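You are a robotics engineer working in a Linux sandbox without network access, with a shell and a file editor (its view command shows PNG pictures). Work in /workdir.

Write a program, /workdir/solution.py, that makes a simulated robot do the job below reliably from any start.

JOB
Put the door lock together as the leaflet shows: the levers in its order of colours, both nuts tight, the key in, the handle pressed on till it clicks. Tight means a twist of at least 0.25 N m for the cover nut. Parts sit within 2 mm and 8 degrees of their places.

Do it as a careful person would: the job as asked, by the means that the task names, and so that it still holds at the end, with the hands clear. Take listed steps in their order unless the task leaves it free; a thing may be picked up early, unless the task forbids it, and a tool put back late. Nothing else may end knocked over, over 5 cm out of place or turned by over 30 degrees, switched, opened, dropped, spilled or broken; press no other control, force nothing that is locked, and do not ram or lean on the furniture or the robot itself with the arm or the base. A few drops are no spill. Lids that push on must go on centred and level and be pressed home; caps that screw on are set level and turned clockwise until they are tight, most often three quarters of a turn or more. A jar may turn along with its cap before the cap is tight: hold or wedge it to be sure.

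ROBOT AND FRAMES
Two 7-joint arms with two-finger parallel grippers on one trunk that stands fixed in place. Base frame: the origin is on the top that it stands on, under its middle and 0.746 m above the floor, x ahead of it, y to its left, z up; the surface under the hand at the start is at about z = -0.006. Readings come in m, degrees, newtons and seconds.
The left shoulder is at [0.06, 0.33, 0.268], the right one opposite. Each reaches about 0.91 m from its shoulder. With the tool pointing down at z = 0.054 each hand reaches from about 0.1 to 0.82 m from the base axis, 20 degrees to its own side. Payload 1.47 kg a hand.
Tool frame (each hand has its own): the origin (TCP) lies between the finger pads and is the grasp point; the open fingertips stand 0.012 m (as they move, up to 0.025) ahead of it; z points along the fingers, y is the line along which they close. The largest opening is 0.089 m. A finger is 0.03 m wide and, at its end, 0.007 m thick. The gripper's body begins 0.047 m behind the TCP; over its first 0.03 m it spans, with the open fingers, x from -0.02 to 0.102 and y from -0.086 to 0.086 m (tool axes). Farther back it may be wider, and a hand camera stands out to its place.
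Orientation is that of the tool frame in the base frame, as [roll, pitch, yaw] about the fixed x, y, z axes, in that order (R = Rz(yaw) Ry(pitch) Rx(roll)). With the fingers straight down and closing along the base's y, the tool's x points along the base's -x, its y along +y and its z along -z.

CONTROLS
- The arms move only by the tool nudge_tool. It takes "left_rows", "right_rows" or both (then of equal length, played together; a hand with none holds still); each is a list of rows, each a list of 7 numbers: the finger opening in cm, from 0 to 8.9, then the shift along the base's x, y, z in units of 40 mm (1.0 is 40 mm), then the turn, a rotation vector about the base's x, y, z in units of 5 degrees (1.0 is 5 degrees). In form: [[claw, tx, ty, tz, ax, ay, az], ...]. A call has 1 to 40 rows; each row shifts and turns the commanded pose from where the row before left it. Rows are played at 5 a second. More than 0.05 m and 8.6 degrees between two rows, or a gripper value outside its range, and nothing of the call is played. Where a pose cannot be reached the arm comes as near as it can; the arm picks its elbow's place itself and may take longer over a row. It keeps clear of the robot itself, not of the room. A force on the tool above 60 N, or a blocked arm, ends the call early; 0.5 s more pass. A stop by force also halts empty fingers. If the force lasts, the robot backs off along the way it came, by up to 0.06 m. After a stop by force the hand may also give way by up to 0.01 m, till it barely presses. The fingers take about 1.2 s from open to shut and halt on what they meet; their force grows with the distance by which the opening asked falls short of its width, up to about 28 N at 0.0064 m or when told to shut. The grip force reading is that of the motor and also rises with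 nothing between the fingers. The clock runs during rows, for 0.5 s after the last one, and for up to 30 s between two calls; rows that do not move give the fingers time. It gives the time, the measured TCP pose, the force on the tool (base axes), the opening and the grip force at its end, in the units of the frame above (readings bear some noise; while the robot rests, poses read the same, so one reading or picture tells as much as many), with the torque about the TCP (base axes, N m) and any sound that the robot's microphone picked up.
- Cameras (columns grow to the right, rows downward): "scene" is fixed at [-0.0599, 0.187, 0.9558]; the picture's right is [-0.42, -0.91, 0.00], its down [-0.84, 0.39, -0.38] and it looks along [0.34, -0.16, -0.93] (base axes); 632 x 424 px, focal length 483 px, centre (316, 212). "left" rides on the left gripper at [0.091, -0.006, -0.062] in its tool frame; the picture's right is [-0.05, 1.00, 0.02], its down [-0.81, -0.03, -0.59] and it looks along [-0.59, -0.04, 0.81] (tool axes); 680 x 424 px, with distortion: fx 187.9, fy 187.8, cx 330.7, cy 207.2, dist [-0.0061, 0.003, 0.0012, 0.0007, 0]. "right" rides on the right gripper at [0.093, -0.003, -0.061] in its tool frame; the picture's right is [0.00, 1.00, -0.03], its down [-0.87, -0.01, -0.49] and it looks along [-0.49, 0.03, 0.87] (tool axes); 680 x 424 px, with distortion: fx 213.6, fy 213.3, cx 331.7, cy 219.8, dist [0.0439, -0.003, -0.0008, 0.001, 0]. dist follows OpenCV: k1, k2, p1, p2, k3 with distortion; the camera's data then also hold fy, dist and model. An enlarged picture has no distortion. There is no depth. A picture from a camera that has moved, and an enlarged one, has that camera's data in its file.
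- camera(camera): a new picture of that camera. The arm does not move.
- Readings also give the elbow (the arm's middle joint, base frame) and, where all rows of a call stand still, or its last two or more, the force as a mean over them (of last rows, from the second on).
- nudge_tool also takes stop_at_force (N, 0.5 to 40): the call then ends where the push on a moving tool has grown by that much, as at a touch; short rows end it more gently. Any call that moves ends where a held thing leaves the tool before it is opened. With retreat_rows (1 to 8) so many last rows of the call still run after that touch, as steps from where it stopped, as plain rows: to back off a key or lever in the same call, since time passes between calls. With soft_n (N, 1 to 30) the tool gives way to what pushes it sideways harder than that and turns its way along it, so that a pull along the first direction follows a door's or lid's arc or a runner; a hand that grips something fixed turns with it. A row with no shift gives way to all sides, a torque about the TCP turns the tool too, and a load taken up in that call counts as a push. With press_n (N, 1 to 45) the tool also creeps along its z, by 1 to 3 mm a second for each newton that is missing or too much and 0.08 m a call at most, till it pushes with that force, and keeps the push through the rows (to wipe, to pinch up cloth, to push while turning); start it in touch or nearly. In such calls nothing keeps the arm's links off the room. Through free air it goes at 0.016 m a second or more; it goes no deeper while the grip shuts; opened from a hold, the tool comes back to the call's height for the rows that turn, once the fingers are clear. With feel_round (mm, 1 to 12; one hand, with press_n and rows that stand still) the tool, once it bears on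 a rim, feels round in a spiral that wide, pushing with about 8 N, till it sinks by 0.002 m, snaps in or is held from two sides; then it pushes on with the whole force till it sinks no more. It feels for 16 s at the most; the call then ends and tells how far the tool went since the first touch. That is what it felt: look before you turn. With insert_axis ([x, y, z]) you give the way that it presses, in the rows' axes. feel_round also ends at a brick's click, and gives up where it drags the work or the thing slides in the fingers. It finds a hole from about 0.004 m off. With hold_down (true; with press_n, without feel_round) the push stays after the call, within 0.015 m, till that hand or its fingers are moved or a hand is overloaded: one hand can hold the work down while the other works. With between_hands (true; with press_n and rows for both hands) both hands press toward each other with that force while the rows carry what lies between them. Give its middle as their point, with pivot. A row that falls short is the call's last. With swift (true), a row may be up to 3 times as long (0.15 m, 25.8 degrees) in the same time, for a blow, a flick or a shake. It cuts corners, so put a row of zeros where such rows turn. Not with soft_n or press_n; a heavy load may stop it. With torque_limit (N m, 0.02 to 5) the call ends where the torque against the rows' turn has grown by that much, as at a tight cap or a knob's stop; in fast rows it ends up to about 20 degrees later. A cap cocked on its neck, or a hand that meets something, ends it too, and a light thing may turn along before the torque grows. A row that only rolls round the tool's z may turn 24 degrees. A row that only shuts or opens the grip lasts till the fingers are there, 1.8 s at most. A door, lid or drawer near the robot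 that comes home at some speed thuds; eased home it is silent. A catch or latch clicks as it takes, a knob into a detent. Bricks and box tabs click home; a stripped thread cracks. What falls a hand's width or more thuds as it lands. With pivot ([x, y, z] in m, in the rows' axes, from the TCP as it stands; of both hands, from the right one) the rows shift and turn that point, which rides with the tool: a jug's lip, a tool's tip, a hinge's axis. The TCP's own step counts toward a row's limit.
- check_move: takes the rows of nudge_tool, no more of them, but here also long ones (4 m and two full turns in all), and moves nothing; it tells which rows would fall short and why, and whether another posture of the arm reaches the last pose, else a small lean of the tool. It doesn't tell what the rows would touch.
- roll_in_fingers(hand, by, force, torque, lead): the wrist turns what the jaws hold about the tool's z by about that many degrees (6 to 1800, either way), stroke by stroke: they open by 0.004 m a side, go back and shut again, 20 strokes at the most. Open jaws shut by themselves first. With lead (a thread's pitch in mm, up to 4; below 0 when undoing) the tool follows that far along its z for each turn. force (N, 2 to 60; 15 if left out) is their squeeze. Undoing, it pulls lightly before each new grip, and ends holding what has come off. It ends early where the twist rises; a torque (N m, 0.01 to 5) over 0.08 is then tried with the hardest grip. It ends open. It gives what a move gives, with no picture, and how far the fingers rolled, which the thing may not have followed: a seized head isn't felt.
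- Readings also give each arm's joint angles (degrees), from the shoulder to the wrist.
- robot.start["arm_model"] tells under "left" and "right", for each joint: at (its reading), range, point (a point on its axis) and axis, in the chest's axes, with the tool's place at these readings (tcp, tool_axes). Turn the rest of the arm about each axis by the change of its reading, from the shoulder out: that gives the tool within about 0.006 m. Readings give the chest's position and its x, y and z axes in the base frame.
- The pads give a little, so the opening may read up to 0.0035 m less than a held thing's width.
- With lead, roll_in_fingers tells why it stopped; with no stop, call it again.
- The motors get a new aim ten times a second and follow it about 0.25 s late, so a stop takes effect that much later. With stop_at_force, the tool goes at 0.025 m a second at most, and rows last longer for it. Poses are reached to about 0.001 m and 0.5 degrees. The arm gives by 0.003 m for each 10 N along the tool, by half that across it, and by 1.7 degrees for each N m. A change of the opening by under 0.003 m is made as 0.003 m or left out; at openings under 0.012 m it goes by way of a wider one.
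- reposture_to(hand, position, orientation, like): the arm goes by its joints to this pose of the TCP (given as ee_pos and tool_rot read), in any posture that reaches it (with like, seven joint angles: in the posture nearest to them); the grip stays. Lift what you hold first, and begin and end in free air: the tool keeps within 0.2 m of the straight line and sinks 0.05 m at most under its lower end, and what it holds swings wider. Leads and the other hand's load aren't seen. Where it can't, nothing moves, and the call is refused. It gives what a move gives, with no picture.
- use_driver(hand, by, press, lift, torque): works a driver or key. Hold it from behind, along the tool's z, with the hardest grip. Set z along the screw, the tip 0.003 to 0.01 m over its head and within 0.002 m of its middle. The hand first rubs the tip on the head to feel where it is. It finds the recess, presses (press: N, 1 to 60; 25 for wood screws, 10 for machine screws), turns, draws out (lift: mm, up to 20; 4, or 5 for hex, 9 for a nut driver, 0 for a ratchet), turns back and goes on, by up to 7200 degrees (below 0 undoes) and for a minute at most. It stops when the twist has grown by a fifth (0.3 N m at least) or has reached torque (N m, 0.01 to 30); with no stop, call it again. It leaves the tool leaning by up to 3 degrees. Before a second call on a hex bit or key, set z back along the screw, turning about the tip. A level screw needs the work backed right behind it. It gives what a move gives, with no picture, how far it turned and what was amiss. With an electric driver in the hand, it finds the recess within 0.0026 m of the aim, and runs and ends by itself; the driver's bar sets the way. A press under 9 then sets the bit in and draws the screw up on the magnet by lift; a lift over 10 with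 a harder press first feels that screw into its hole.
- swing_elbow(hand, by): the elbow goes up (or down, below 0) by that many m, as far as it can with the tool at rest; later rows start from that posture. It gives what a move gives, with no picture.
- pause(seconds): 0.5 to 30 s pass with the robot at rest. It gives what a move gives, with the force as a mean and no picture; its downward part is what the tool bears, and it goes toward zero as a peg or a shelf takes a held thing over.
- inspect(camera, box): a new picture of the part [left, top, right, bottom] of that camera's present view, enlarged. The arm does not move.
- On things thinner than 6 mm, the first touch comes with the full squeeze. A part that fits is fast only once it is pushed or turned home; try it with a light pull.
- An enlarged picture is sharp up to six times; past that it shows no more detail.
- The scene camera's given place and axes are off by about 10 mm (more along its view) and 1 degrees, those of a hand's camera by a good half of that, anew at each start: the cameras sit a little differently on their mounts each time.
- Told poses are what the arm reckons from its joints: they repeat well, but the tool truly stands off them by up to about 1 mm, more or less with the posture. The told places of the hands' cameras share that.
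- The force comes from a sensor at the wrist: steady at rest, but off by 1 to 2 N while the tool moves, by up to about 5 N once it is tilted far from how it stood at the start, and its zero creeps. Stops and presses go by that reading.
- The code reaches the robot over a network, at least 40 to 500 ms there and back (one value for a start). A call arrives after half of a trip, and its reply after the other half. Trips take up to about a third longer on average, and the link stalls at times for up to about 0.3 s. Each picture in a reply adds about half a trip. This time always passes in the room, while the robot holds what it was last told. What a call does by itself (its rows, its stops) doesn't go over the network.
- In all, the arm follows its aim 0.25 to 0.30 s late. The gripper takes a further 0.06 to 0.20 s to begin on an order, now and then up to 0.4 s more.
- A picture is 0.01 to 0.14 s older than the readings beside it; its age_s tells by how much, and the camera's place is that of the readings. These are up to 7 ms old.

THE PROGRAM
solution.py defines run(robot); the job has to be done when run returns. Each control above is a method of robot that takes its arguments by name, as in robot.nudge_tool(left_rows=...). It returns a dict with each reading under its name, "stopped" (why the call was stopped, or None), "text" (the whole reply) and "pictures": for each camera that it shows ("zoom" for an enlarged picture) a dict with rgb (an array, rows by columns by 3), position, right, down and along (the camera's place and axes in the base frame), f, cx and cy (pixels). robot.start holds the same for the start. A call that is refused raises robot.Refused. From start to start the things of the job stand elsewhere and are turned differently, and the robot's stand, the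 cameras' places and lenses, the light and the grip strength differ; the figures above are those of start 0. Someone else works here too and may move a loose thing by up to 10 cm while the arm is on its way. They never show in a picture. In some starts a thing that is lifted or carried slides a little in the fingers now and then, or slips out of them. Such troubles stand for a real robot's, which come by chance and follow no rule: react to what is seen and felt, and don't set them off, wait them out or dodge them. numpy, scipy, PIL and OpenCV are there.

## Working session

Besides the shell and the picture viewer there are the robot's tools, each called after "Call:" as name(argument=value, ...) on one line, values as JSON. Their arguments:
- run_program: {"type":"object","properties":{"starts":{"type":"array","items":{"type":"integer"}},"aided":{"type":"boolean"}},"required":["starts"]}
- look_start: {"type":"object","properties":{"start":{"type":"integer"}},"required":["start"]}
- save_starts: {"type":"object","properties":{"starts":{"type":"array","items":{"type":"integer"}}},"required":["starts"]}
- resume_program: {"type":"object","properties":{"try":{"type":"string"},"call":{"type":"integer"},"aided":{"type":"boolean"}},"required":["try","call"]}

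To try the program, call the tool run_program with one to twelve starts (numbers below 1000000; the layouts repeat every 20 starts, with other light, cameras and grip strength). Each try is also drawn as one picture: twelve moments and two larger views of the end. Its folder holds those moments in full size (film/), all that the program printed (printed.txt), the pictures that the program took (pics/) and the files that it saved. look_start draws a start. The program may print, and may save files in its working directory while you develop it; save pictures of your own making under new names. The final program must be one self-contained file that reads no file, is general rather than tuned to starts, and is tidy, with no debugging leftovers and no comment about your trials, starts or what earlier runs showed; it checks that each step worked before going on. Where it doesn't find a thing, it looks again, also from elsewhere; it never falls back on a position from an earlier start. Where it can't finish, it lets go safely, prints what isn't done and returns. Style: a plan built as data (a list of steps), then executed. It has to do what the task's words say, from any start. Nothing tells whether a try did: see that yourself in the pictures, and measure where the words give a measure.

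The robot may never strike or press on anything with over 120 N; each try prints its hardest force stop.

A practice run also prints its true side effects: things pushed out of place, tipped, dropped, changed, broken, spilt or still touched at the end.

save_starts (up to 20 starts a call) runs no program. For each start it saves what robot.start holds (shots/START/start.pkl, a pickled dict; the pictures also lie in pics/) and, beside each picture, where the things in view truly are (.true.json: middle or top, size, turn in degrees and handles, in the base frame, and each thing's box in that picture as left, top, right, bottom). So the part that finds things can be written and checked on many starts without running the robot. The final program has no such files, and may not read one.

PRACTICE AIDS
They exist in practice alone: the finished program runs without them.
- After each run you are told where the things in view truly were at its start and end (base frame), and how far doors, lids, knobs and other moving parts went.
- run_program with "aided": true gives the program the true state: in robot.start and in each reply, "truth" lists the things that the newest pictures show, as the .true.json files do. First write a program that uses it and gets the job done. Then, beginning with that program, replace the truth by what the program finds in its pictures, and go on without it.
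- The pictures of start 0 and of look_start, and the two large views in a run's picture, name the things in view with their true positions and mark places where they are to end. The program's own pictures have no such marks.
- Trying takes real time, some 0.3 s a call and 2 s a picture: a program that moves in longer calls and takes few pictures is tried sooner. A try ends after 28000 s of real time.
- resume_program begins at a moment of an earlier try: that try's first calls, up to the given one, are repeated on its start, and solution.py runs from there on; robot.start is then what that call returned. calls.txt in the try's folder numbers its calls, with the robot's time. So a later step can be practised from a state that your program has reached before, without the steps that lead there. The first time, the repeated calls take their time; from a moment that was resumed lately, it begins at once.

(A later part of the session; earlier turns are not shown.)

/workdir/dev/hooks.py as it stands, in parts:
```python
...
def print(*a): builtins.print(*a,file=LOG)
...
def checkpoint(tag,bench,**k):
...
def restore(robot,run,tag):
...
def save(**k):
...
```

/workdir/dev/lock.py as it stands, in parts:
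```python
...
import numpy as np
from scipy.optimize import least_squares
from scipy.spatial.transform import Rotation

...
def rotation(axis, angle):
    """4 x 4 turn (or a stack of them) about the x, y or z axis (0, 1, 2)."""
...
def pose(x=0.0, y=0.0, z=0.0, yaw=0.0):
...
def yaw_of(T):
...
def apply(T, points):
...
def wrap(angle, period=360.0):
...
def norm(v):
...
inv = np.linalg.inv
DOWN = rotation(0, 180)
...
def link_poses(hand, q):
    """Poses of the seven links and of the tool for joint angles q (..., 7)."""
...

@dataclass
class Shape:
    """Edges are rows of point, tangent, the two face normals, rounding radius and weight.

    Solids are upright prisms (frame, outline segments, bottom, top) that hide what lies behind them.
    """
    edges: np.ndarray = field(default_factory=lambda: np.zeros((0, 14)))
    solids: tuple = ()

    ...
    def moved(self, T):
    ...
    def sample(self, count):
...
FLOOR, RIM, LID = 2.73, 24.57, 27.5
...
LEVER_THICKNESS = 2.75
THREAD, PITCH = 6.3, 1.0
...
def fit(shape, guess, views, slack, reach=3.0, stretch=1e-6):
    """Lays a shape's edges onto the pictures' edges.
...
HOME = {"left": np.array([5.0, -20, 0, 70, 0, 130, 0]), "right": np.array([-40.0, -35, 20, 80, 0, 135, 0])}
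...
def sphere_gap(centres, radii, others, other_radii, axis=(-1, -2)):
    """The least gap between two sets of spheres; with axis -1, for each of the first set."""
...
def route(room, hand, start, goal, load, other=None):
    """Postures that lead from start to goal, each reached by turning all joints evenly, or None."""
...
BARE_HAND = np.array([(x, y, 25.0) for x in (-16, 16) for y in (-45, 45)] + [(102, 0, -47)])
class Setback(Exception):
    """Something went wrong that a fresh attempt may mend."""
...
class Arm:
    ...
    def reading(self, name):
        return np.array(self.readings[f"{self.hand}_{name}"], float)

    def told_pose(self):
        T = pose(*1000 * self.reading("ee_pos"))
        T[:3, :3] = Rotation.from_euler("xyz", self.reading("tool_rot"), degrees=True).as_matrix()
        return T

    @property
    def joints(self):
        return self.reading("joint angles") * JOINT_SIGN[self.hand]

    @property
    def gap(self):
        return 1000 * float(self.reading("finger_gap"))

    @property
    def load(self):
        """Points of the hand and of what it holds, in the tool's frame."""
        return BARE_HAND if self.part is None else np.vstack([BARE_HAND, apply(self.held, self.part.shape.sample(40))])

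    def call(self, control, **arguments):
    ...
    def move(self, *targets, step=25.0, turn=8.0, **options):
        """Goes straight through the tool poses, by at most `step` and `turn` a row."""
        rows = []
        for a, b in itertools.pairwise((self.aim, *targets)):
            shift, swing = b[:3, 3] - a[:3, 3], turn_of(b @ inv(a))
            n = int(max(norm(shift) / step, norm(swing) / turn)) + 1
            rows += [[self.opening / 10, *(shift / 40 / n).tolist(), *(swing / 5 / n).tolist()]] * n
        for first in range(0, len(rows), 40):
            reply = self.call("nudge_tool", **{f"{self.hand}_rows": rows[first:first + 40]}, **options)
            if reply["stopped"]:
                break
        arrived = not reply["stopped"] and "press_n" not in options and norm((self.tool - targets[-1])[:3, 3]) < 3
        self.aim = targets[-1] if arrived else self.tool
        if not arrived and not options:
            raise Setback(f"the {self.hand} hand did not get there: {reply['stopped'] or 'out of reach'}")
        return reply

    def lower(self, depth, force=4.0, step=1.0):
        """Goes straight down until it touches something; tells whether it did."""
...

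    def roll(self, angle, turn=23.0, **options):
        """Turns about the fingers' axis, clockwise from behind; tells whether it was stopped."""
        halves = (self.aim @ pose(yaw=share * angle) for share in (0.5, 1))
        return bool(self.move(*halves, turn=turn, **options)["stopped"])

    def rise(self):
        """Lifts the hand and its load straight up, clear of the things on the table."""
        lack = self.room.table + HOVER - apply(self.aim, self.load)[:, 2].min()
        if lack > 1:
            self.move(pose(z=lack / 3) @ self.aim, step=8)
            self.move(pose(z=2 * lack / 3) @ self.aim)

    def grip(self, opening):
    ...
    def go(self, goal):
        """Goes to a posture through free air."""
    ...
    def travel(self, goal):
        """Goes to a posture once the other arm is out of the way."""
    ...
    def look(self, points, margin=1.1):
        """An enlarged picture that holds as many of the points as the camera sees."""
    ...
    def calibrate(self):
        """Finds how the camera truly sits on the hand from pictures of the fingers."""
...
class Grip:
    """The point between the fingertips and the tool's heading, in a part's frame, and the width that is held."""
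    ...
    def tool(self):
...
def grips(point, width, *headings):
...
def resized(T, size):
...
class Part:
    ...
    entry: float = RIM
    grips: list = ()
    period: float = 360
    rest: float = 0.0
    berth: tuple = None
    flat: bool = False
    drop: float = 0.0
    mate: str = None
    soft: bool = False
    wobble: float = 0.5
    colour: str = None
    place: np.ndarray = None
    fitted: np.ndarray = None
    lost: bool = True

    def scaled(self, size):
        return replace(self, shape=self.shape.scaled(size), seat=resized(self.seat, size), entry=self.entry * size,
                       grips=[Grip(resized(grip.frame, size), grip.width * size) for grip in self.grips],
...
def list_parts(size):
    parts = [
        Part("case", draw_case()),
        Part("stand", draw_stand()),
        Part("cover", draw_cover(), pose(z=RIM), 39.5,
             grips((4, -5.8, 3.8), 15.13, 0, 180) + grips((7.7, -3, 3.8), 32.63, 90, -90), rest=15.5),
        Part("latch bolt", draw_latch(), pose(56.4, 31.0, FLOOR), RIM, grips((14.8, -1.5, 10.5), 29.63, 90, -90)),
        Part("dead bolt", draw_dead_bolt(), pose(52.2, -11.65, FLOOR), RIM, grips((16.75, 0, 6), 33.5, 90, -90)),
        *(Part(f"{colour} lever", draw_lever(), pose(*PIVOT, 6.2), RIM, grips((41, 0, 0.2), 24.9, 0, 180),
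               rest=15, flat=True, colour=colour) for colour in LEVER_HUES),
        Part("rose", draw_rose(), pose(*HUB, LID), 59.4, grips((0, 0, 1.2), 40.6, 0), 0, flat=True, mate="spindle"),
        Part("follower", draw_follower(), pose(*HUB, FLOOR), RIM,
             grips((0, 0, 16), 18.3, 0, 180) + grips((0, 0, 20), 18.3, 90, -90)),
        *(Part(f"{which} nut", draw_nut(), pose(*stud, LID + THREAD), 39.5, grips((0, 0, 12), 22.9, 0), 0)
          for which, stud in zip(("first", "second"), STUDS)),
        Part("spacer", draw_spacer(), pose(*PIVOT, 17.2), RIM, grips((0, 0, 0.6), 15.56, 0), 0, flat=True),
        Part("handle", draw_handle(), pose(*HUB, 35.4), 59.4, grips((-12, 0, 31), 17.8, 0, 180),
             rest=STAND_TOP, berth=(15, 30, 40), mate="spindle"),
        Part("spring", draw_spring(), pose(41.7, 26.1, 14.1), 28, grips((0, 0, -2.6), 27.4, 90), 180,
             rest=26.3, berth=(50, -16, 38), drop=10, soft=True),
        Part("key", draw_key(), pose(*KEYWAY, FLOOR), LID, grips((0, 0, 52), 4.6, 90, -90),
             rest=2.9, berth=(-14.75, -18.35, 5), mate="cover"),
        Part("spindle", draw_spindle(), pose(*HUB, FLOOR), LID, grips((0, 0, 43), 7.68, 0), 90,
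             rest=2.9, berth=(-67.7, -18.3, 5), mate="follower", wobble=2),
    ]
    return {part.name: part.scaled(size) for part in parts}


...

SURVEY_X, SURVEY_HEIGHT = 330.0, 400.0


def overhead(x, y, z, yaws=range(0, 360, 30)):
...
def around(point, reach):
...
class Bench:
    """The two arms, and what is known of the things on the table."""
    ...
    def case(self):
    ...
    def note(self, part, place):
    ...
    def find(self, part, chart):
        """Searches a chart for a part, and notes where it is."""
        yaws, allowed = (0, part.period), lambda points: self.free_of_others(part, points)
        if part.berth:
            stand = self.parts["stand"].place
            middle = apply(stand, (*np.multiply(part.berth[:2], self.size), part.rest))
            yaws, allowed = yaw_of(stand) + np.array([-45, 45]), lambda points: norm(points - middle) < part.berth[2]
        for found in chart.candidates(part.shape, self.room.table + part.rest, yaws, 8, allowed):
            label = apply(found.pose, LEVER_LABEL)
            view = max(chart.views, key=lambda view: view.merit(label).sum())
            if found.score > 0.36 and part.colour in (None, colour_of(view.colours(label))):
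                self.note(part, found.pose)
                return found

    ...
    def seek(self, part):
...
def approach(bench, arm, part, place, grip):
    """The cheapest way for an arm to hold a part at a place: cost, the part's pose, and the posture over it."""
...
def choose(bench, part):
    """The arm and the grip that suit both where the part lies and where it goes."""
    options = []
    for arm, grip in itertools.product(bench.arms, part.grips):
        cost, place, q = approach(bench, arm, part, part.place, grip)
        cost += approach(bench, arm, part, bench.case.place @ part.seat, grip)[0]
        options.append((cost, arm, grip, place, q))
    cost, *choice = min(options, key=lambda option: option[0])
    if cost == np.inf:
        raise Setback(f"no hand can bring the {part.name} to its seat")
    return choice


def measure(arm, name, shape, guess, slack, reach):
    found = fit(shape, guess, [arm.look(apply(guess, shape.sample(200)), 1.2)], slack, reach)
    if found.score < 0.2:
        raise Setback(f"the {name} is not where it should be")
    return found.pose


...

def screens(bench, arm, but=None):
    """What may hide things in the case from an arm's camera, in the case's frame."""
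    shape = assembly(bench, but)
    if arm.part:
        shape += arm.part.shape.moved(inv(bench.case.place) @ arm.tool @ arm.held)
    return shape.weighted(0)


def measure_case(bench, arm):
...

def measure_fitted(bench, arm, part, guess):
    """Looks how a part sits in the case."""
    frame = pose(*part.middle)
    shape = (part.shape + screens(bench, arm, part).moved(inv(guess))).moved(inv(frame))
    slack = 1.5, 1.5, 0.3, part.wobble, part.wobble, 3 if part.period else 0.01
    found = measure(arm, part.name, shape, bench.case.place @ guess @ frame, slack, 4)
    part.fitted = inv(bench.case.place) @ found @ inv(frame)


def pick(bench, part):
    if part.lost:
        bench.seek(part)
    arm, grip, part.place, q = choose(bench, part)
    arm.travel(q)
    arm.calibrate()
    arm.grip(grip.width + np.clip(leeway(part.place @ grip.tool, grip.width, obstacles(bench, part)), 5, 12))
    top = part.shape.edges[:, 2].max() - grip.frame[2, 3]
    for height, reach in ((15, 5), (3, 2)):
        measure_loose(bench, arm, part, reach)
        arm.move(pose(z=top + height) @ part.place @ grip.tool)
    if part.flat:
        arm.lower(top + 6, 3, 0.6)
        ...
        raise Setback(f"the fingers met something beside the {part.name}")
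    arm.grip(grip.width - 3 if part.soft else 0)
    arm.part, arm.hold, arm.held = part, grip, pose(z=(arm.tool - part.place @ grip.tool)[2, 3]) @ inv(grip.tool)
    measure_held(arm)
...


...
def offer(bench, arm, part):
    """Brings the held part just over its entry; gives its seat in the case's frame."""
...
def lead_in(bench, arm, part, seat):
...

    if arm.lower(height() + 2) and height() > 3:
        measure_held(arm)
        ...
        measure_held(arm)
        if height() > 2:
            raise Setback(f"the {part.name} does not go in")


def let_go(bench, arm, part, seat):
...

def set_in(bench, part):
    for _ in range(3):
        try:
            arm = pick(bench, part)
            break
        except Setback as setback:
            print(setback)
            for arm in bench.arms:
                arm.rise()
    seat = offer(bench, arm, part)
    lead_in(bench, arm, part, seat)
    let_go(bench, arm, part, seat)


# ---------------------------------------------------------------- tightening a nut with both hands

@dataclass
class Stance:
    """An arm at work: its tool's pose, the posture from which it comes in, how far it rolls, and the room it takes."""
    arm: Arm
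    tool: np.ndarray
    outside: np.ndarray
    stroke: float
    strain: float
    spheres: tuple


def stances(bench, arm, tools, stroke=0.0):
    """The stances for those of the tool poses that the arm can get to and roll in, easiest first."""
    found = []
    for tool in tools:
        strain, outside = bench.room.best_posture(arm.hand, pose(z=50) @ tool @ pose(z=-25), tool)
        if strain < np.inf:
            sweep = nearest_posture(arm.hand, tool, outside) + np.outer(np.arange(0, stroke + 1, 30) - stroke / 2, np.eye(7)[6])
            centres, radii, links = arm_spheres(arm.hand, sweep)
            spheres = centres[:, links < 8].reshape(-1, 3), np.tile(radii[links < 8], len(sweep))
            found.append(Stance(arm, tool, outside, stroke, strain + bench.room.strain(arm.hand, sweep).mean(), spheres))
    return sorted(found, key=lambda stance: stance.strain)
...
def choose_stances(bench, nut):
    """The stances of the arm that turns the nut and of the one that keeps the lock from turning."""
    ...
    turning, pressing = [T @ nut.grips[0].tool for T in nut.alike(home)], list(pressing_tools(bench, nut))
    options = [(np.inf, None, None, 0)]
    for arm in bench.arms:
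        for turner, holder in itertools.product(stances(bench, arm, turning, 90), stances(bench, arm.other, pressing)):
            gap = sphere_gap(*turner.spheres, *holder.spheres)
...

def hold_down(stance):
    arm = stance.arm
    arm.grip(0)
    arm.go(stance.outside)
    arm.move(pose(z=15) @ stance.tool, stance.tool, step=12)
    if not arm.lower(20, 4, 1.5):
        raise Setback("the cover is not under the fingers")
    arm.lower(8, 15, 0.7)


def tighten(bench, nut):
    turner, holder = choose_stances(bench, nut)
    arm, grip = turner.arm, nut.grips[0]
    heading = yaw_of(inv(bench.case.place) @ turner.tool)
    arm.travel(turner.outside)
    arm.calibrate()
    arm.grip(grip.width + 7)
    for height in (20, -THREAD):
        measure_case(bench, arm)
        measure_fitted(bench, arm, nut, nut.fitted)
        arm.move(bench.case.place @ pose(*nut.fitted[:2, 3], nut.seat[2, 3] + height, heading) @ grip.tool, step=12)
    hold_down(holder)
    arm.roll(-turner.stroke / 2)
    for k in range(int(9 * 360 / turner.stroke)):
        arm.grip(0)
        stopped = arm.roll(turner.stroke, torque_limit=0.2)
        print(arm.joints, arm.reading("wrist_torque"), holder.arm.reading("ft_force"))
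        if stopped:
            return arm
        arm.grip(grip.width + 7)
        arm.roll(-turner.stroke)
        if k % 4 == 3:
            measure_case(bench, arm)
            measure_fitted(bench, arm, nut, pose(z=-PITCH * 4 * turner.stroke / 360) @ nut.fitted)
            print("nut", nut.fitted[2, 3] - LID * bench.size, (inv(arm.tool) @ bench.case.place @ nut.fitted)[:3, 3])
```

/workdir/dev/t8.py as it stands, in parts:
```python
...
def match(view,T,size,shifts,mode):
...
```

```bash
cd /workdir && cat > solution.py <<'E'
import sys; sys.path.insert(0,'/workdir/dev')
import hooks
from lock import *
from hooks import both as print
def run(robot):
    try:
        D=hooks.restore(robot,'021','snug'); b=D['bench']; order=D['order']
        p=b.parts['first nut']; arm=b.arms[0]; h=arm.other
        arm.aim=arm.tool; arm.opening=30.; head=yaw_of(arm.tool); z=arm.tool[2,3]-6
        def rel(): return wrap([t['yaw'] for t in arm.readings['truth'] if 'nut' in t['name']][0]-yaw_of(b.case.place))
        h.move(h.aim,press_n=25,hold_down=True,insert_axis=[0,0,-1])
        h.call('pause',seconds=2)
        measure_case(b,arm); print(rel())
        for ang,rate,tilt in [(10,5,0)]*8+[(10,5,4)]*4+[(20,20,0)]*4+[(46,23,0)]*3+[(-10,5,0)]*4:
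            arm.move(pose(*(b.case.place@p.seat)[:2,3],z,head)@DOWN@pose(z=20)@rotation(0,tilt)@pose(z=-20))
            arm.grip(0)
            y0,t0=yaw_of(b.case.place),yaw_of(arm.tool)
            arm.move(arm.aim@pose(yaw=ang) if not tilt else pose(*(b.case.place@p.seat)[:2,3],0,-ang)@pose(*-(b.case.place@p.seat)[:2,3])@arm.aim,turn=rate+.01); tq=arm.reading('wrist_torque'); F=arm.reading('ft_force')
            more=[arm.call('pause',seconds=.5)['left_wrist_torque'][2] for _ in range(3)]
            g=arm.gap; ff=arm.reading('finger_force');t1=yaw_of(arm.tool)
            arm.grip(32)
            measure_case(b,arm)
            print('EXP',ang,rate,tilt,'tool %.1f case %.1f rel %.1f'%(wrap(t1-t0),wrap(yaw_of(b.case.place)-y0),rel()),tq,more,F,g,ff)
    finally: hooks.save()
E
```

```text
(no output)
```

Call:
resume_program(try="021_start31", call=514, aided=true)

```text
start 31: the program crashed; ended at 938 s after 127 calls; force stops 0; side effects: lock cover is still touched; lock nut is still touched; picture: runs/025_start31/film.png
truly, at the start (base frame, m): lock case middle [0.33, -0.294, 0.019], turned -68.0 degrees; red lock lever middle [0.312, -0.144, 0.016], turned 126.0 degrees; yellow lock lever middle [0.354, -0.117, 0.016], turned 121.0 degrees; green lock lever middle [0.458, -0.074, 0.016], turned -87.0 degrees; blue lock lever middle [0.408, -0.097, 0.016], turned 124.0 degrees; latch bolt middle [0.448, -0.26, 0.009], turned -88.0 degrees; dead bolt middle [0.531, -0.261, 0.009], turned -72.0 degrees; brass follower middle [0.484, -0.002, 0.012], turned -71.0 degrees; nylon spacer middle [0.294, 0.033, 0.002], turned -82.0 degrees; handle rose middle [0.371, -0.021, 0.003], turned -114.0 degrees; lock cover middle [0.378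, -0.527, 0.022], turned 106.0 degrees; square spindle middle [0.476, -0.432, 0.031], turned -174.0 degrees; door key middle [0.485, -0.484, 0.039], turned -79.0 degrees; coil spring middle [0.485, -0.564, 0.026], turned 120.0 degrees; cover nut middle [0.541, -0.009, 0.009], turned 118.0 degrees; cover nut middle [0.258, -0.017, 0.009], turned 62.0 degrees
truly, at the end (base frame, m): lock case middle [0.357, -0.279, 0.019], turned -90.0 degrees; latch bolt middle [0.387, -0.291, 0.012], turned -90.0 degrees; dead bolt middle [0.346, -0.311, 0.012], turned -90.0 degrees; brass follower middle [0.372, -0.23, 0.015], turned -90.0 degrees; handle rose middle [0.371, -0.021, 0.003], turned -114.0 degrees; lock cover middle [0.357, -0.279, 0.03], turned -90.0 degrees; cover nut middle [0.38, -0.262, 0.036], turned 24.0 degrees; cover nut middle [0.258, -0.017, 0.009], turned 62.0 degrees; lever rest middle [0.382, -0.11, 0.007], turned -65.0 degrees; parts block middle [0.512, -0.495, 0.027], turned -79.0 degrees; cover rest middle [0.358, -0.53, 0.008], turned -90.0 degrees; door lock leaflet middle [0.681, -0.341, 0.138], turned -88.0 degrees; ribbed rest middle [0.41, 0.182, 0.008], turned -90.0 degrees
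Traceback (most recent call last):
  File "solution.py", line 18, in run
    arm.move(arm.aim@pose(yaw=ang) if not tilt else pose(*(b.case.place@p.seat)[:2,3],0,-ang)@pose(*-(b.case.place@p.seat)[:2,3])@arm.aim,turn=rate+.01); tq=arm.reading('wrist_torque'); F=arm.reading('ft_force')
    ~~~~~~~~^^^^^^^^^^^^^^^^^^^^^^^^^^^^^^^^^^^^^^^^^^^^^^^^^^^^^^^^^^^^^^^^^^^^^^^^^^^^^^^^^^^^^^^^^^^^^^^^^^^^^^^^^^^^^^^^^^^^^^^^^^^^^^^^^^^^^^^^^^^^
  File "/workdir/dev/hooks.py", line 35, in move
    r=_move(self,*t,**k)
  File "/workdir/dev/lock.py", line 879, in move
    raise Setback(f"the {self.hand} hand did not get there: {reply['stopped'] or 'out of reach'}")
lock.Setback: the left hand did not get there: out of reach
```

```bash
cd /workdir && grep "PRINT\|sound" runs/025*/log.txt | cut -c1-200
```

```text
PRINT 149.7729351113573
PRINT EXP 10 5 0 tool -9.8 case -0.1 rel 139.9 [0.09 0.06 0.16] [0.06, 0.05, 0.05] [-1.2  1.5  2.2] 22.5 28.3
PRINT EXP 10 5 0 tool -10.1 case -0.4 rel 136.3 [-0.07 -0.11  0.19] [0.1, 0.06, 0.01] [-1.7  0.8 -0.1] 21.9 28.0
PRINT EXP 10 5 0 tool -9.8 case -0.5 rel 134.8 [-0.05 -0.04  0.17] [0.12, 0.05, 0.05] [-1.4  0.  -0.2] 22.5 27.9
PRINT EXP 10 5 0 tool -9.9 case -0.3 rel 134.2 [ 0.   -0.02  0.16] [0.05, 0.1, 0.03] [-1.7  0.4 -0.2] 22.5 27.7
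PRINT EXP 10 5 0 tool -10.0 case -0.3 rel 133.5 [0.04 0.03 0.15] [0.12, -0.01, -0.01] [-2.   0.3  1.7] 22.5 28.1
PRINT EXP 10 5 0 tool -9.5 case -0.9 rel 131.4 [-0.02 -0.07  0.16] [0.1, 0.06, 0.1] [-1.4  0.6 -0.2] 22.5 28.1
PRINT EXP 10 5 0 tool -9.7 case -1.3 rel 128.7 [0.11 0.06 0.18] [0.14, 0.1, 0.11] [ 0.4 -0.1 -2.7] 22.5 28.2
PRINT EXP 10 5 0 tool -9.7 case -1.9 rel 122.6 [ 0.03 -0.1   0.27] [0.14, 0.1, 0.09] [-0.3  2.2 -0.2] 22.5 27.3
PRINT EXP 10 5 4 tool -9.9 case -1.3 rel 120.9 [-0.01  0.14  0.25] [0.16, 0.11, 0.06] [-0.8  0.2  0.1] 22.8 27.8
PRINT EXP 10 5 4 tool -10.0 case -1.6 rel 120.5 [0.09 0.14 0.23] [0.06, 0.13, 0.09] [-1.2 -0.9 -0.3] 22.8 28.0
PRINT EXP 10 5 4 tool -9.5 case -1.0 rel 120.5 [0.05 0.17 0.22] [0.14, 0.08, 0.07] [-1.4 -0.1 -0.3] 22.8 28.0
PRINT EXP 10 5 4 tool -9.4 case -2.2 rel 119.7 [ 0.03 -0.05  0.19] [0.11, 0.13, 0.12] [ 0.   1.6 -0.2] 22.8 27.9
PRINT EXP 20 20 0 tool -19.7 case -2.0 rel 118.7 [ 0.11 -0.04  0.25] [0.11, 0.08, 0.06] [ 1.1 -1.3 -0.2] 22.5 27.8
PRINT EXP 20 20 0 tool -20.0 case -2.9 rel 117.6 [ 0.03 -0.09  0.21] [0.1, 0.09, 0.07] [ 1.9 -1.2  0. ] 22.5 27.8
PRINT EXP 20 20 0 tool -19.7 case -3.1 rel 114.7 [ 0.11 -0.09  0.21] [0.12, 0.14, 0.05] [ 1.8  0.8 -0.2] 22.5 28.0
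```

```bash
cd /workdir && grep -v "pause\|PRINT" runs/025*/log.txt | cut -c1-120 | sed -n '1,14p;60,90p'; tail -8 runs/024*/log.txt | cut -c1-150; python3 -c "
import pickle,numpy as np,sys
sys.path.insert(0,'dev')
np.set_printoptions(precision=2,suppress=True)
print(np.array(pickle.load(open('runs/025_start31/views.pkl','rb'))['miss']))"
```

```text
   #518 t778 r nudge [ 395.8 -350.8   49.5] g0.0 F [-1.9 -0.3 16. ] {'press_n': 25, 'hold_down': True, 'insert_axis': [0
      fit0 v0 case: 0.63 seen 337 [0.23 0.25 0.29] [ 0.   -0.01  0.19] 
   #521 t782 l nudge [ 346.1 -270.9   59.3] g29.1 F [-0.3 -0.2 -0.1]  
   #522 t783 l nudge [ 345.6 -270.7   59.1] g22.5 F [-1.1  0.5 -0.1]  
   #523 t785 l nudge [ 346.  -270.7   59.1] g22.5 F [-1.2  1.5  2.2]  
   #527 t790 l nudge [ 345.9 -270.9   58.9] g32.4 F [-0.3  0.  -0.6]  
      fit1 v1 case: 0.60 seen 373 [ 0.84  0.99 -0.  ] [-0.01 -0.01 -0.13] 
   #529 t792 l nudge [ 346.9 -271.4   58.1] g32.4 F [-0.5  0.1 -0.2]  
   #530 t794 l nudge [ 346.5 -271.2   58.6] g22.5 F [-2.4  1.3  0.1]  
   #531 t795 l nudge [ 346.8 -271.6   58.5] g21.9 F [-1.7  0.8 -0.1]  
   #535 t801 l nudge [ 346.9 -271.6   58.7] g32.4 F [-0.3  0.1 -0.3]  
      fit2 v2 case: 0.62 seen 369 [0.23 0.89 0.02] [-0.01 -0.01 -0.39] 
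   #537 t802 l nudge [ 348.5 -271.5   59. ] g32.4 F [-0.3  0.1 -0.1]  
   #538 t804 l nudge [ 347.5 -271.3   58.1] g22.5 F [-2.3  1.6  0.9]  
   #611 t898 l nudge [ 362.5 -266.    58.5] g22.8 F [ 0.   1.6 -0.2]  
   #615 t904 l nudge [ 361.6 -266.6   58.9] g32.4 F [-0.4 -0.3 -0.1]  
      fit12 v12 case: 0.65 seen 325 [-0.89  2.35  0.3 ] [ 0.   -0.02 -2.2 ] 
   #617 t906 l nudge [ 365.9 -266.7   57.9] g32.4 F [-0.6 -0.4 -0.2]  
   #618 t907 l nudge [ 364.  -266.3   58.3] g22.5 F [-2.8  2.1  1. ]  
   #619 t908 l nudge [ 366.1 -266.    57.8] g22.5 F [ 1.1 -1.3 -0.2]  
   #623 t914 l nudge [ 365.1 -267.2   58.4] g32.4 F [-0.6 -0.3 -0.1]  
      fit13 v13 case: 0.58 seen 354 [-1.04  2.5   0.  ] [-0.03 -0.03 -2.  ] 
   #625 t916 l nudge [ 368.4 -266.    59.1] g32.4 F [-0.8 -0.4 -0.1]  
   #626 t917 l nudge [ 366.9 -265.7   58.1] g22.5 F [-2.6  0.7 -0.2]  
   #627 t918 l nudge [ 370.4 -265.    57.6] g22.5 F [ 1.9 -1.2  0. ]  
   #631 t923 l nudge [ 368.7 -266.4   58.8] g32.1 F [-0.6 -0.2  0.2]  
      fit14 v14 case: 0.58 seen 345 [-1.42  3.11  0.03] [-0.02 -0.04 -2.91] 
   #633 t925 l nudge [ 372.6 -264.9   58.9] g32.1 F [-0.8 -0.5  0. ]  
   #634 t927 l nudge [ 370.9 -264.6   58.5] g21.9 F [-3.5  2.7  1.6]  
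   #635 t928 l nudge [ 374.2 -263.8   57.7] g22.5 F [ 1.8  0.8 -0.2]  
   #639 t933 l nudge [ 372.5 -264.8   58.7] g32.1 F [-0.4  0.  -0.2]  
      fit15 v15 case: 0.64 seen 331 [-1.87  3.12 -0.33] [-0.01 -0.01 -3.09] 
   #641 t935 l nudge [ 376.2 -264.3   58.1] g32.1 F [-0.5 -0.1  0. ]  
   #642 t937 l nudge [ 375.  -264.1   58.4] g22.5 F [-3.4  0.9  0.4]  
   #643 t938 l nudge [ 379.  -262.9   58.2] g22.5 F [1.1 1.6 0. ]  
PRINT EXP -4 tool -9.2 case 0.0 rel 117.4 [-0.03 -0.06  0.27] [ 0.8 -0.1  0. ] 22.5 [ 1.  -1.  23.8]
   #560 t827 l nudge [ 351.1 -271.1   60.5] g22.8 F [-0.6 -0.3 -0.2]  
PRINT EXP -4 tool -19.4 case 0.0 rel 114.4 [ 0.05 -0.03  0.26] [-0.6 -0.3 -0.2] 22.8 [ 0.9 -0.9 23.7]
   #561 t828 l nudge [ 351.  -271.    60.5] g22.5 F [-3.4  2.6  0.7]  
PRINT EXP -4 tool -29.7 case 0.0 rel 114.4 [ 0.04 -0.06  0.18] [-3.4  2.6  0.7] 22.5 [ 1.  -1.2 23.4]
   #562 t829 l nudge [ 352.5 -270.3   60.5] g22.5 F [-2.   3.7  1.4]  
PRINT EXP -4 tool -39.5 case 0.0 rel 111.4 [-0.02 -0.1   0.25] [-2.   3.7  1.4] 22.5 [ 1.2 -1.5 23.6]
   #563 t831 l nudge [ 354.7 -269.4   60.2] g22.8 F [ 1.4  3.2 -0.1]  
[[518.     0.3   -0.3   -1.     0.06   0.07  -0.06]
 [521.     0.1   -0.31   1.2   -0.14   0.17  -0.  ]
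 [523.    -0.    -0.11   1.    -0.25   0.17   0.3 ]
 [529.    -0.39  -0.38  -0.    -0.27   0.12  -0.2 ]
 [531.    -0.49  -0.58   0.4   -0.25   0.17   0.4 ]
 [537.     0.13  -0.51   0.9   -0.28   0.12   0.3 ]
 [539.    -0.37  -0.31  -0.3   -0.42  -0.09   0.7 ]
 [545.    -0.27  -0.2   -0.2   -0.49  -0.12   0.1 ]
 [547.    -0.67  -0.4   -0.2   -0.31   0.08   0.4 ]
 [553.    -0.41  -1.07   0.8   -0.32   0.03   0.3 ]
 [555.    -1.41  -0.67   0.8   -0.5   -0.03   0.4 ]
 [561.    -0.53   0.29  -0.2    0.05  -0.13  -0.1 ]
 [563.     0.07  -0.21   0.5    0.03  -0.14   0.6 ]
 [569.     0.37  -0.52   0.8   -0.04  -0.09  -0.1 ]
 [571.     0.67   0.18  -0.6   -0.05  -0.08   0.5 ]
 [577.     0.27  -0.39   1.1   -0.18   0.08  -0.1 ]
 [579.     1.07   0.81  -0.1   -0.22   0.03   0.5 ]
 [585.     0.49  -0.13   0.15  -0.28   0.12   0.2 ]
 [587.     0.47  -0.14   0.65  -0.28   0.3    0.6 ]
 [593.     0.23   0.13   0.35  -0.45  -0.02  -0.2 ]
 [595.     0.31  -0.18   0.35  -0.42   0.28   0.4 ]
 [601.     0.33  -0.1   -0.05   0.05  -0.13  -0.  ]
 [603.     0.11  -0.62   0.25  -0.09   0.42   0.5 ]
 [609.     0.5   -0.53   1.25  -0.35  -0.06   0.  ]
 [611.     1.58   0.16   0.45  -0.22   0.03   0.6 ]
 [617.     0.91  -0.43  -0.2   -0.26  -0.1    0.  ]
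 [619.     1.11   0.27  -0.3   -0.21  -0.22   0.6 ]
 [625.     0.41  -0.54   1.    -0.13  -0.05   0.3 ]
 [627.     2.41   0.46  -0.5   -0.06  -0.21   0.3 ]
 [633.     0.74  -0.27   0.8   -0.35  -0.06   0.  ]
 [635.     2.34   0.83  -0.4    0.    -0.14   0.4 ]
 [641.     0.41  -0.67  -0.    -0.26  -0.1    0.3 ]]
```

```bash
cd /workdir && cat > solution.py <<'E'
import sys; sys.path.insert(0,'/workdir/dev')
import hooks
from lock import *
from hooks import both as print
def run(robot):
    try:
        D=hooks.restore(robot,'021','snug'); b=D['bench']; order=D['order']
        p=b.parts['first nut']; arm=b.arms[0]; h=arm.other
        arm.aim=arm.tool; arm.opening=30.; head=yaw_of(arm.tool)
        def rel(): return wrap([t['yaw'] for t in arm.readings['truth'] if 'nut' in t['name']][0]-[t['yaw'] for t in arm.readings['truth'] if 'case' in t['name']][0]),[(t['yaw'],t['centre']) for t in arm.readings['truth'] if 'case' in t['name']][0]
        h.move(h.aim,press_n=30,hold_down=True,insert_axis=[0,0,-1])
        h.call('pause',seconds=2)
        arm.move(pose(z=-6)@arm.aim)
        measure_case(b,arm); print(rel(),head)
        for ang,rate,lim in [(90,10,.5)]*5+[(20,2,.3)]*3+[(90,23,.6)]*3+[(90,4,.6)]*2+[(-45,10,.6)]*3:
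            arm.grip(0); A=arm.aim; t0=yaw_of(arm.tool)
            s=arm.roll(ang,rate,torque_limit=lim); tq=arm.reading('wrist_torque'); F=arm.reading('ft_force')
            t1=yaw_of(arm.tool); d=(arm.tool-A)[:3,3]
            arm.grip(34)
            arm.move(A,turn=8)
            arm.look(around(b.case.place[:3,3],60))
            print('EXP',ang,rate,lim,s,'tool %.1f'%(wrap(t1-t0)),rel(),tq,F,d)
    finally: hooks.save()
E
```

```text
(no output)
```

Call:
resume_program(try="021_start31", call=514, aided=true)

```text
start 31: the program ran to its end; ended at 948 s after 85 calls; force stops 0; side effects: lock cover is still touched; picture: runs/026_start31/film.png
truly, at the start (base frame, m): lock case middle [0.33, -0.294, 0.019], turned -68.0 degrees; red lock lever middle [0.312, -0.144, 0.016], turned 126.0 degrees; yellow lock lever middle [0.354, -0.117, 0.016], turned 121.0 degrees; green lock lever middle [0.458, -0.074, 0.016], turned -87.0 degrees; blue lock lever middle [0.408, -0.097, 0.016], turned 124.0 degrees; latch bolt middle [0.448, -0.26, 0.009], turned -88.0 degrees; dead bolt middle [0.531, -0.261, 0.009], turned -72.0 degrees; brass follower middle [0.484, -0.002, 0.012], turned -71.0 degrees; nylon spacer middle [0.294, 0.033, 0.002], turned -82.0 degrees; handle rose middle [0.371, -0.021, 0.003], turned -114.0 degrees; lock cover middle [0.378, -0.527, 0.022], turned 106.0 degrees; square spindle middle [0.476, -0.432, 0.031], turned -174.0 degrees; door key middle [0.485, -0.484, 0.039], turned -79.0 degrees; coil spring middle [0.485, -0.564, 0.026], turned 120.0 degrees; cover nut middle [0.541, -0.009, 0.009], turned 118.0 degrees; cover nut middle [0.258, -0.017, 0.009], turned 62.0 degrees
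truly, at the end (base frame, m): lock case middle [0.33, -0.298, 0.019], turned -64.0 degrees; latch bolt middle [0.363, -0.296, 0.012], turned -64.0 degrees; dead bolt middle [0.334, -0.332, 0.012], turned -64.0 degrees; brass follower middle [0.322, -0.247, 0.015], turned -64.0 degrees; handle rose middle [0.371, -0.021, 0.003], turned -114.0 degrees; lock cover middle [0.33, -0.298, 0.03], turned -64.0 degrees; cover nut middle [0.343, -0.273, 0.036], turned 41.0 degrees; cover nut middle [0.258, -0.017, 0.009], turned 62.0 degrees; lever rest middle [0.382, -0.11, 0.007], turned -65.0 degrees; parts block middle [0.512, -0.495, 0.027], turned -79.0 degrees; cover rest middle [0.358, -0.53, 0.008], turned -90.0 degrees; door lock leaflet middle [0.681, -0.341, 0.138], turned -88.0 degrees
```

```bash
cd /workdir && grep "PRINT\|sound" runs/026*/log.txt | cut -c1-200
```

```text
PRINT (149.0, (-67.0, [0.331, -0.294, 0.019])) -113.6
PRINT EXP 90 10 0.5 False tool -89.5 (127.0, (-68.0, [0.332, -0.295, 0.019])) [ 0.06 -0.02  0.21] [ 0.4 -0.6 -0.6] [ 0.2 -0.1 -0.5]
PRINT EXP 90 10 0.5 False tool -89.7 (114.0, (-68.0, [0.333, -0.295, 0.019])) [ 0.   -0.11  0.23] [ 0.6 -0.2  1.4] [ 0.6 -0.4  2.3]
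PRINT EXP 90 10 0.5 False tool -89.8 (112.0, (-68.0, [0.333, -0.295, 0.019])) [ 0.07 -0.08  0.26] [0.1 2.6 3.3] [ 0.7 -0.1  2.3]
PRINT EXP 90 10 0.5 False tool -89.7 (110.0, (-68.0, [0.333, -0.295, 0.019])) [ 0.01 -0.03  0.3 ] [1.1 1.7 2.6] [ 1.1 -0.2  2.2]
PRINT EXP 90 10 0.5 False tool -89.4 (108.0, (-68.0, [0.334, -0.295, 0.019])) [ 0.13 -0.05  0.29] [-0.2  2.4  3.3] [1.1 0.  2.7]
PRINT EXP 20 2 0.3 True tool -14.1 (108.0, (-67.0, [0.332, -0.295, 0.019])) [ 0.01 -0.12 -0.16] [ 0.8 -0.7 -0.4] [ 2.3 -0.2 -0. ]
PRINT EXP 20 2 0.3 True tool -2.1 (108.0, (-67.0, [0.332, -0.295, 0.019])) [-0.01 -0.07 -0.22] [0.2 0.  0.2] [2.2 0.1 0.2]
PRINT EXP 20 2 0.3 True tool -15.0 (107.0, (-67.0, [0.332, -0.295, 0.019])) [ 0.06 -0.08 -0.2 ] [ 0.8 -1.6 -0.2] [ 2.5  0.5 -0.1]
PRINT EXP 90 23 0.6 False tool -89.2 (106.0, (-67.0, [0.333, -0.295, 0.019])) [ 0.   -0.09  0.25] [ 1.4 -0.1  0.1] [ 1.4  0.3 -0.2]
PRINT EXP 90 23 0.6 False tool -89.7 (106.0, (-68.0, [0.333, -0.295, 0.019])) [ 0.02 -0.19  0.27] [ 2.  -1.  -0.3] [ 1.6  0.8 -0.4]
PRINT EXP 90 23 0.6 False tool -89.6 (105.0, (-68.0, [0.334, -0.295, 0.019])) [ 0.03 -0.09  0.3 ] [ 1.6 -0.9 -0.3] [ 2.1  0.5 -0.3]
PRINT EXP 90 4 0.6 False tool -89.5 (102.0, (-68.0, [0.333, -0.295, 0.019])) [ 0.08 -0.08  0.23] [-0.3  1.5  3.3] [-0.6  0.7  2.8]
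PRINT EXP 90 4 0.6 False tool -89.8 (100.0, (-68.0, [0.333, -0.295, 0.019])) [ 0.06 -0.14  0.2 ] [0.4 2.2 3.7] [0.1 0.2 2.4]
PRINT EXP -45 10 0.6 False tool 44.4 (101.0, (-65.0, [0.331, -0.297, 0.019])) [ 0.03 -0.01 -0.25] [-3.4  0.   0.8] [-1.6 -0.1  0.9]
PRINT EXP -45 10 0.6 False tool 44.4 (102.0, (-64.0, [0.33, -0.298, 0.019])) [-0.02  0.13 -0.2 ] [-3.9  0.  -0.1] [-2.7  0.  -0.7]
PRINT EXP -45 10 0.6 False tool 44.4 (105.0, (-64.0, [0.33, -0.298, 0.019])) [-0.02  0.01 -0.22] [-4.6 -0.2 -0.3] [-2.8 -0.3  1. ]
```

```bash
cd /workdir
python3 - <<'P'
s=open('src/75_nuts.py').read()
i=s.index('def hold_down')
s=s[:i]+'''def hold_down(stance):
    """Presses on the cover with shut fingers; the push lasts until that hand moves again."""
    arm = stance.arm
    arm.grip(0)
    arm.go(stance.outside)
    arm.move(pose(z=15) @ stance.tool, stance.tool, step=12)
    if not arm.lower(22, 4, 1.5):
        raise Setback("the cover is not under the fingers")
    arm.move(arm.aim, press_n=25, hold_down=True, insert_axis=[0, 0, -1])


def stroke(arm, nut, torque, turn=15.0):
    """Turns the nut by one stroke at most, and goes back open; tells whether the twist rose to the torque."""
    start = arm.aim
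    arm.grip(0)
    if arm.gap < nut.grips[0].width - 4:
        raise Setback(f"the {nut.name} is not between the fingers")
    reply = arm.move(start @ pose(yaw=STROKE), turn=turn, torque_limit=torque)
    arm.grip(nut.grips[0].width + 10)
    arm.move(start, turn=8 if reply["stopped"] else 15)
    return "torque" in (reply["stopped"] or "")


def nut_height(bench, arm, nut, guess):
    """Looks how far the nut still stands over the cover."""
    measure_case(bench, arm)
    measure_fitted(bench, arm, nut, pose(*nut.seat[:2, 3], LID * bench.size + guess), (0.2, 0.2, 2))
    return nut.fitted[2, 3] - LID * bench.size


def tighten(bench, nut):
    """One hand holds the lock down while the other runs the nut home and turns on until its pads slip."""
    if bench.case.lost:
        bench.seek(bench.case)
    turner, holder = choose_stances(bench, nut)
    arm, grip, planned = turner.arm, nut.grips[0], bench.case.place
    arm.travel(turner.outside)
    arm.calibrate()
    arm.grip(grip.width + 10)
    height = nut.fitted[2, 3] - LID * bench.size
    for over in (26, 0):
        height = nut_height(bench, arm, nut, height)
        arm.move(pose(z=over) @ bench.case.place @ inv(planned) @ turner.tool, step=12)
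    hold_down(holder)
    arm.move(arm.aim @ pose(yaw=-STROKE / 2), turn=15)
    for _ in range(10):
        snug = any(stroke(arm, nut, TIGHT) for _ in range(360 // STROKE))
        height = nut_height(bench, arm, nut, max(height - PITCH, 0))
        if snug and height < 1.2:
            break
    for _ in range(4):
        stroke(arm, nut, 2 * TIGHT, 8)
    tight = stroke(arm, nut, TIGHT, 3)
    for stance in (holder, turner):
        stance.arm.withdraw(link_poses(stance.arm.hand, stance.outside)[-1])
    if not tight or height >= 1.2:
        raise Setback(f"the {nut.name} does not come tight")
'''
s=s.replace('''@dataclass
class Stance:
    """An arm at work: its tool's pose, the posture from which it comes in, how far it rolls, and the room it takes."""
    arm: Arm
    tool: np.ndarray
    outside: np.ndarray
    stroke: float
''','''TIGHT = 0.25
STROKE = 90


@dataclass
class Stance:
    """An arm at work: its tool's pose, the posture from which it comes in, and the room that it takes."""
    arm: Arm
    tool: np.ndarray
    outside: np.ndarray
''')
s=s.replace("def stances(bench, arm, tools, stroke=0.0):","def stances(bench, arm, tools, roll=0):").replace("np.arange(0, stroke + 1, 30) - stroke / 2","np.arange(0, roll + 1, 30) - roll / 2").replace("outside, stroke, strain +","outside, strain +").replace("turning, 90)","turning, STROKE)")
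i=s.index("    options = [(np.inf, None, None, 0)]");j=s.index("def hold_down")
s=s[:i]+'''    options = []
    for arm in bench.arms:
        for turner, holder in itertools.product(stances(bench, arm, turning, STROKE), stances(bench, arm.other, pressing)):
            gap = sphere_gap(*turner.spheres, *holder.spheres)
            if gap > 12:
                options.append((turner.strain + holder.strain + 30 * np.exp(-gap / 20), turner, holder))
    for _, turner, holder in sorted(options, key=lambda option: option[0])[:30]:
        hand = holder.arm.hand
        if route(bench.room, hand, HOME[hand], holder.outside, BARE_HAND, turner.spheres):
            return turner, holder
    raise Setback(f"there is no room for both hands at the {nut.name}")


'''+s[j:]
open('src/75_nuts.py','w').write(s)

s=open('src/55_arm.py').read()
s=s.replace('''        arrived = not reply["stopped"] and "press_n" not in options and norm((self.tool - targets[-1])[:3, 3]) < 3
        self.aim = targets[-1] if arrived else self.tool
        if not arrived and not options:
''','''        miss = np.inf if reply["stopped"] or "press_n" in options else norm((self.tool - targets[-1])[:3, 3])
        self.aim = targets[-1] if miss < 3 else self.tool
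        if miss > 20 and not options:
''')
i=s.index("    def roll(");j=s.index("    def rise(")
s=s[:i]+'''    def withdraw(self, target):
        """Lifts off the work, and goes on to a tool pose."""
        self.move(pose(z=30) @ self.aim, step=8)
        self.move(target)

'''+s[j:]
open('src/55_arm.py','w').write(s)

s=open('src/70_steps.py').read()
i=s.index("def measure(");j=s.index("def screens")
s=s[:i]+'''def match(name, shape, guess, view, slack, reach):
    found = fit(shape, guess, [view], slack, reach)
    if found.score < FOUND:
        raise Setback(f"the {name} is not where it should be")
    return found.pose


def measure(arm, name, shape, guess, slack, reach):
    return match(name, shape, guess, arm.look(apply(guess, shape.sample(200)), 1.2), slack, reach)


def measure_loose(bench, arm, part, reach):
    """Looks where a part lies on the table; if it is not there, it counts as lost."""
    part.lost = True
    slack = reach / 2, reach / 2, 0.7, part.wobble, part.wobble, reach / 2 if part.period else 0.01
    bench.note(part, measure(arm, part.name, part.shape, part.place, slack, reach))


def measure_held(arm):
    """Looks how the part sits in the fingers. A spring's coils may show anywhere along it, so they don't tell that."""
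    part, frame = arm.part, arm.hold.frame
    if not arm.holding:
        raise Setback(f"the {part.name} is not in the fingers")
    view = arm.look(apply(arm.tool @ arm.held, part.shape.sample(200)), 1.2)
    guess, slack = view.tool @ arm.held @ frame, (1.5, 3 if part.coiled else 0.3, 0.5, 0.5, 1.5, 0.7)
    offset = inv(guess) @ match(part.name, part.shape.moved(inv(frame)), guess, view, slack, 3)
    offset[1, 3] *= not part.coiled
    arm.held = arm.held @ frame @ offset @ inv(frame)


'''+s[j:]
s=s.replace('''def measure_fitted(bench, arm, part, guess):''','''def measure_fitted(bench, arm, part, guess, slack=(1.5, 1.5, 0.3)):''').replace("slack = 1.5, 1.5, 0.3, part.wobble","slack = *slack, part.wobble")
s=s.replace("part.soft","part.coiled")
s=s.replace("height() > 3:","height() > 3.5:").replace("if height() > 2:","if height() > 2.5:")
i=s.index("def set_in")
s=s[:i]+'''def set_in(bench, part):
    if bench.case.lost:
        bench.seek(bench.case)
    arm = next((arm for arm in bench.arms if arm.part is part), None) or pick(bench, part)
    seat = offer(bench, arm, part)
    lead_in(bench, arm, part, seat)
    let_go(bench, arm, part, seat)


def press_home(bench, handle):
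    """Presses the handle down with shut fingertips, as near over the spindle as its bend allows, till it clicks."""
    pushes = [Grip(resized(pose(0, 0, 53.4, heading), bench.size), 0) for heading in (0, 180)]
    options = [(*approach(bench, arm, handle, bench.case.place @ handle.fitted, push), arm, push)
               for arm, push in itertools.product(bench.arms, pushes)]
    _, _, q, arm, push = min(options, key=lambda option: option[0])
    arm.travel(q)
    arm.grip(40)
    measure_case(bench, arm)
    measure_fitted(bench, arm, handle, handle.fitted, (0.5, 0.5, 2))
    arm.grip(0)
    over = pose(z=10) @ bench.case.place @ pose(*handle.fitted[:3, 3], yaw_of(handle.fitted)) @ push.tool
    arm.move(over)
    arm.lower(20)
    for force in (15, 30, 45):
        reply = arm.move(*[arm.aim] * 12, press_n=force)
        print(reply["text"][-300:], arm.reading("ft_force"))
    arm.withdraw(pose(z=30) @ over)
    arm.grip(40)
    measure_case(bench, arm)
    measure_fitted(bench, arm, handle, handle.seat, (0.5, 0.5, 2))
    print("FITTED", (inv(handle.seat) @ handle.fitted)[:3, 3])
'''
open('src/70_steps.py','w').write(s)

s=open('src/55_arm.py').read()
s=s.replace('''    @property
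    def load(self):''','''    @property
    def holding(self):
        return self.part is not None and self.gap > max(self.hold.width - 4, 1.5)

    @property
    def load(self):''')
open('src/55_arm.py','w').write(s)
s=open('src/60_parts.py').read()
s=s.replace("soft: bool","coiled: bool").replace("soft=True","coiled=True").replace("wobble: float = 0.5","wobble: float = 0.4").replace('mate="cover"),','mate="cover", wobble=2),')
open('src/60_parts.py','w').write(s)
s=open('src/65_bench.py').read()
s=s.replace("found.score > 0.36","found.score > FOUND").replace("SURVEY_X, SURVEY_HEIGHT = 330.0, 400.0\n","SURVEY_X, SURVEY_HEIGHT = 330.0, 400.0\nFOUND = 0.36\n")
open('src/65_bench.py','w').write(s)
s=open('src/10_geometry.py').read()
s=s.replace("from scipy.optimize import least_squares\n","")
open('src/10_geometry.py','w').write(s)
P
cat > src/80_plan.py <<'E'
# ---------------------------------------------------------------- the plan

ATTEMPTS = 5


def make_plan(levers):
    """The leaflet's steps, each an action and the part that it is done to."""
    inside = ["latch bolt", "follower", "spring", "dead bolt", *levers, "spacer", "cover"]
    return [
        *((set_in, name) for name in inside),
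        (set_in, "first nut"),
        (tighten, "first nut"),
        (set_in, "second nut"),
        (tighten, "second nut"),
        (set_in, "key"),
        (set_in, "spindle"),
        (set_in, "rose"),
        (set_in, "handle"),
        (press_home, "handle"),
    ]


def back_off(bench):
    """Brings the hands clear after a setback; a part that has left the fingers counts as lost below them."""
    for arm in bench.arms:
        if arm.part and not arm.holding:
            arm.part.place, arm.part.lost, arm.part = arm.tool @ arm.held, True, None
        with contextlib.suppress(Setback):
            arm.rise()


def persist(action, bench, *arguments):
    """Does an action, trying afresh after each setback."""
    for _ in range(ATTEMPTS - 1):
        try:
            return action(bench, *arguments)
        except Setback as setback:
            print(f"Trying again: {setback}.")
            back_off(bench)
    return action(bench, *arguments)


def execute(bench, plan):
    while plan:
        action, name = plan[0]
        persist(action, bench, bench.parts[name])
        plan.pop(0)


def run(robot):
    bench, plan = Bench(robot), make_plan(["levers"])
    try:
        levers = [f"{colour} lever" for colour in persist(Bench.survey, bench)]
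        for layer, name in enumerate(levers):
            bench.parts[name].seat[2, 3] += layer * LEVER_THICKNESS * bench.size
        plan = make_plan(levers)
        execute(bench, plan)
    except Setback as setback:
        back_off(bench)
        print(f"Stopped: {setback}. Not done:", ", ".join(f"{action.__name__} {name}" for action, name in plan))
E
./build.sh
cat >> dev/hooks.py <<'E'
_persist=K.persist
PLAN=[]
_execute=K.execute
def execute(bench,plan):
    PLAN[:]=[plan]; return _execute(bench,plan)
K.execute=execute
def persist(action,bench,*a):
    if a: checkpoint(action.__name__+' '+a[0].name,bench,plan=[(f.__name__,n) for f,n in PLAN[0]],seats={n:p.seat for n,p in bench.parts.items() if 'lever' in n})
    return _persist(action,bench,*a)
K.persist=persist
def resume(robot,run,tag,skip=0,count=99):
    D=restore(robot,run,tag);b=D['bench']
    for n,s in D.get('seats',{}).items(): b.parts[n].seat=s
    try: K.execute(b,[(getattr(K,f),n) for f,n in D['plan']][skip:skip+count]); checkpoint('end',b)
    except K.Setback as e: print('GAVE UP',e)
E
cat > solution.py <<'E'
import sys; sys.path.insert(0,'/workdir/dev')
import hooks
import lock as K
def run(robot):
    try:
        D=hooks.restore(robot,'017','on stud'); b=D['bench']; order=D['order']
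        p=b.parts['first nut']; arm=b.arms[0]
        K.let_go(b,arm,p,p.seat)
        K.execute(b,K.make_plan([])[7:])
    finally: hooks.save()
E
```

```text
(no output)
```

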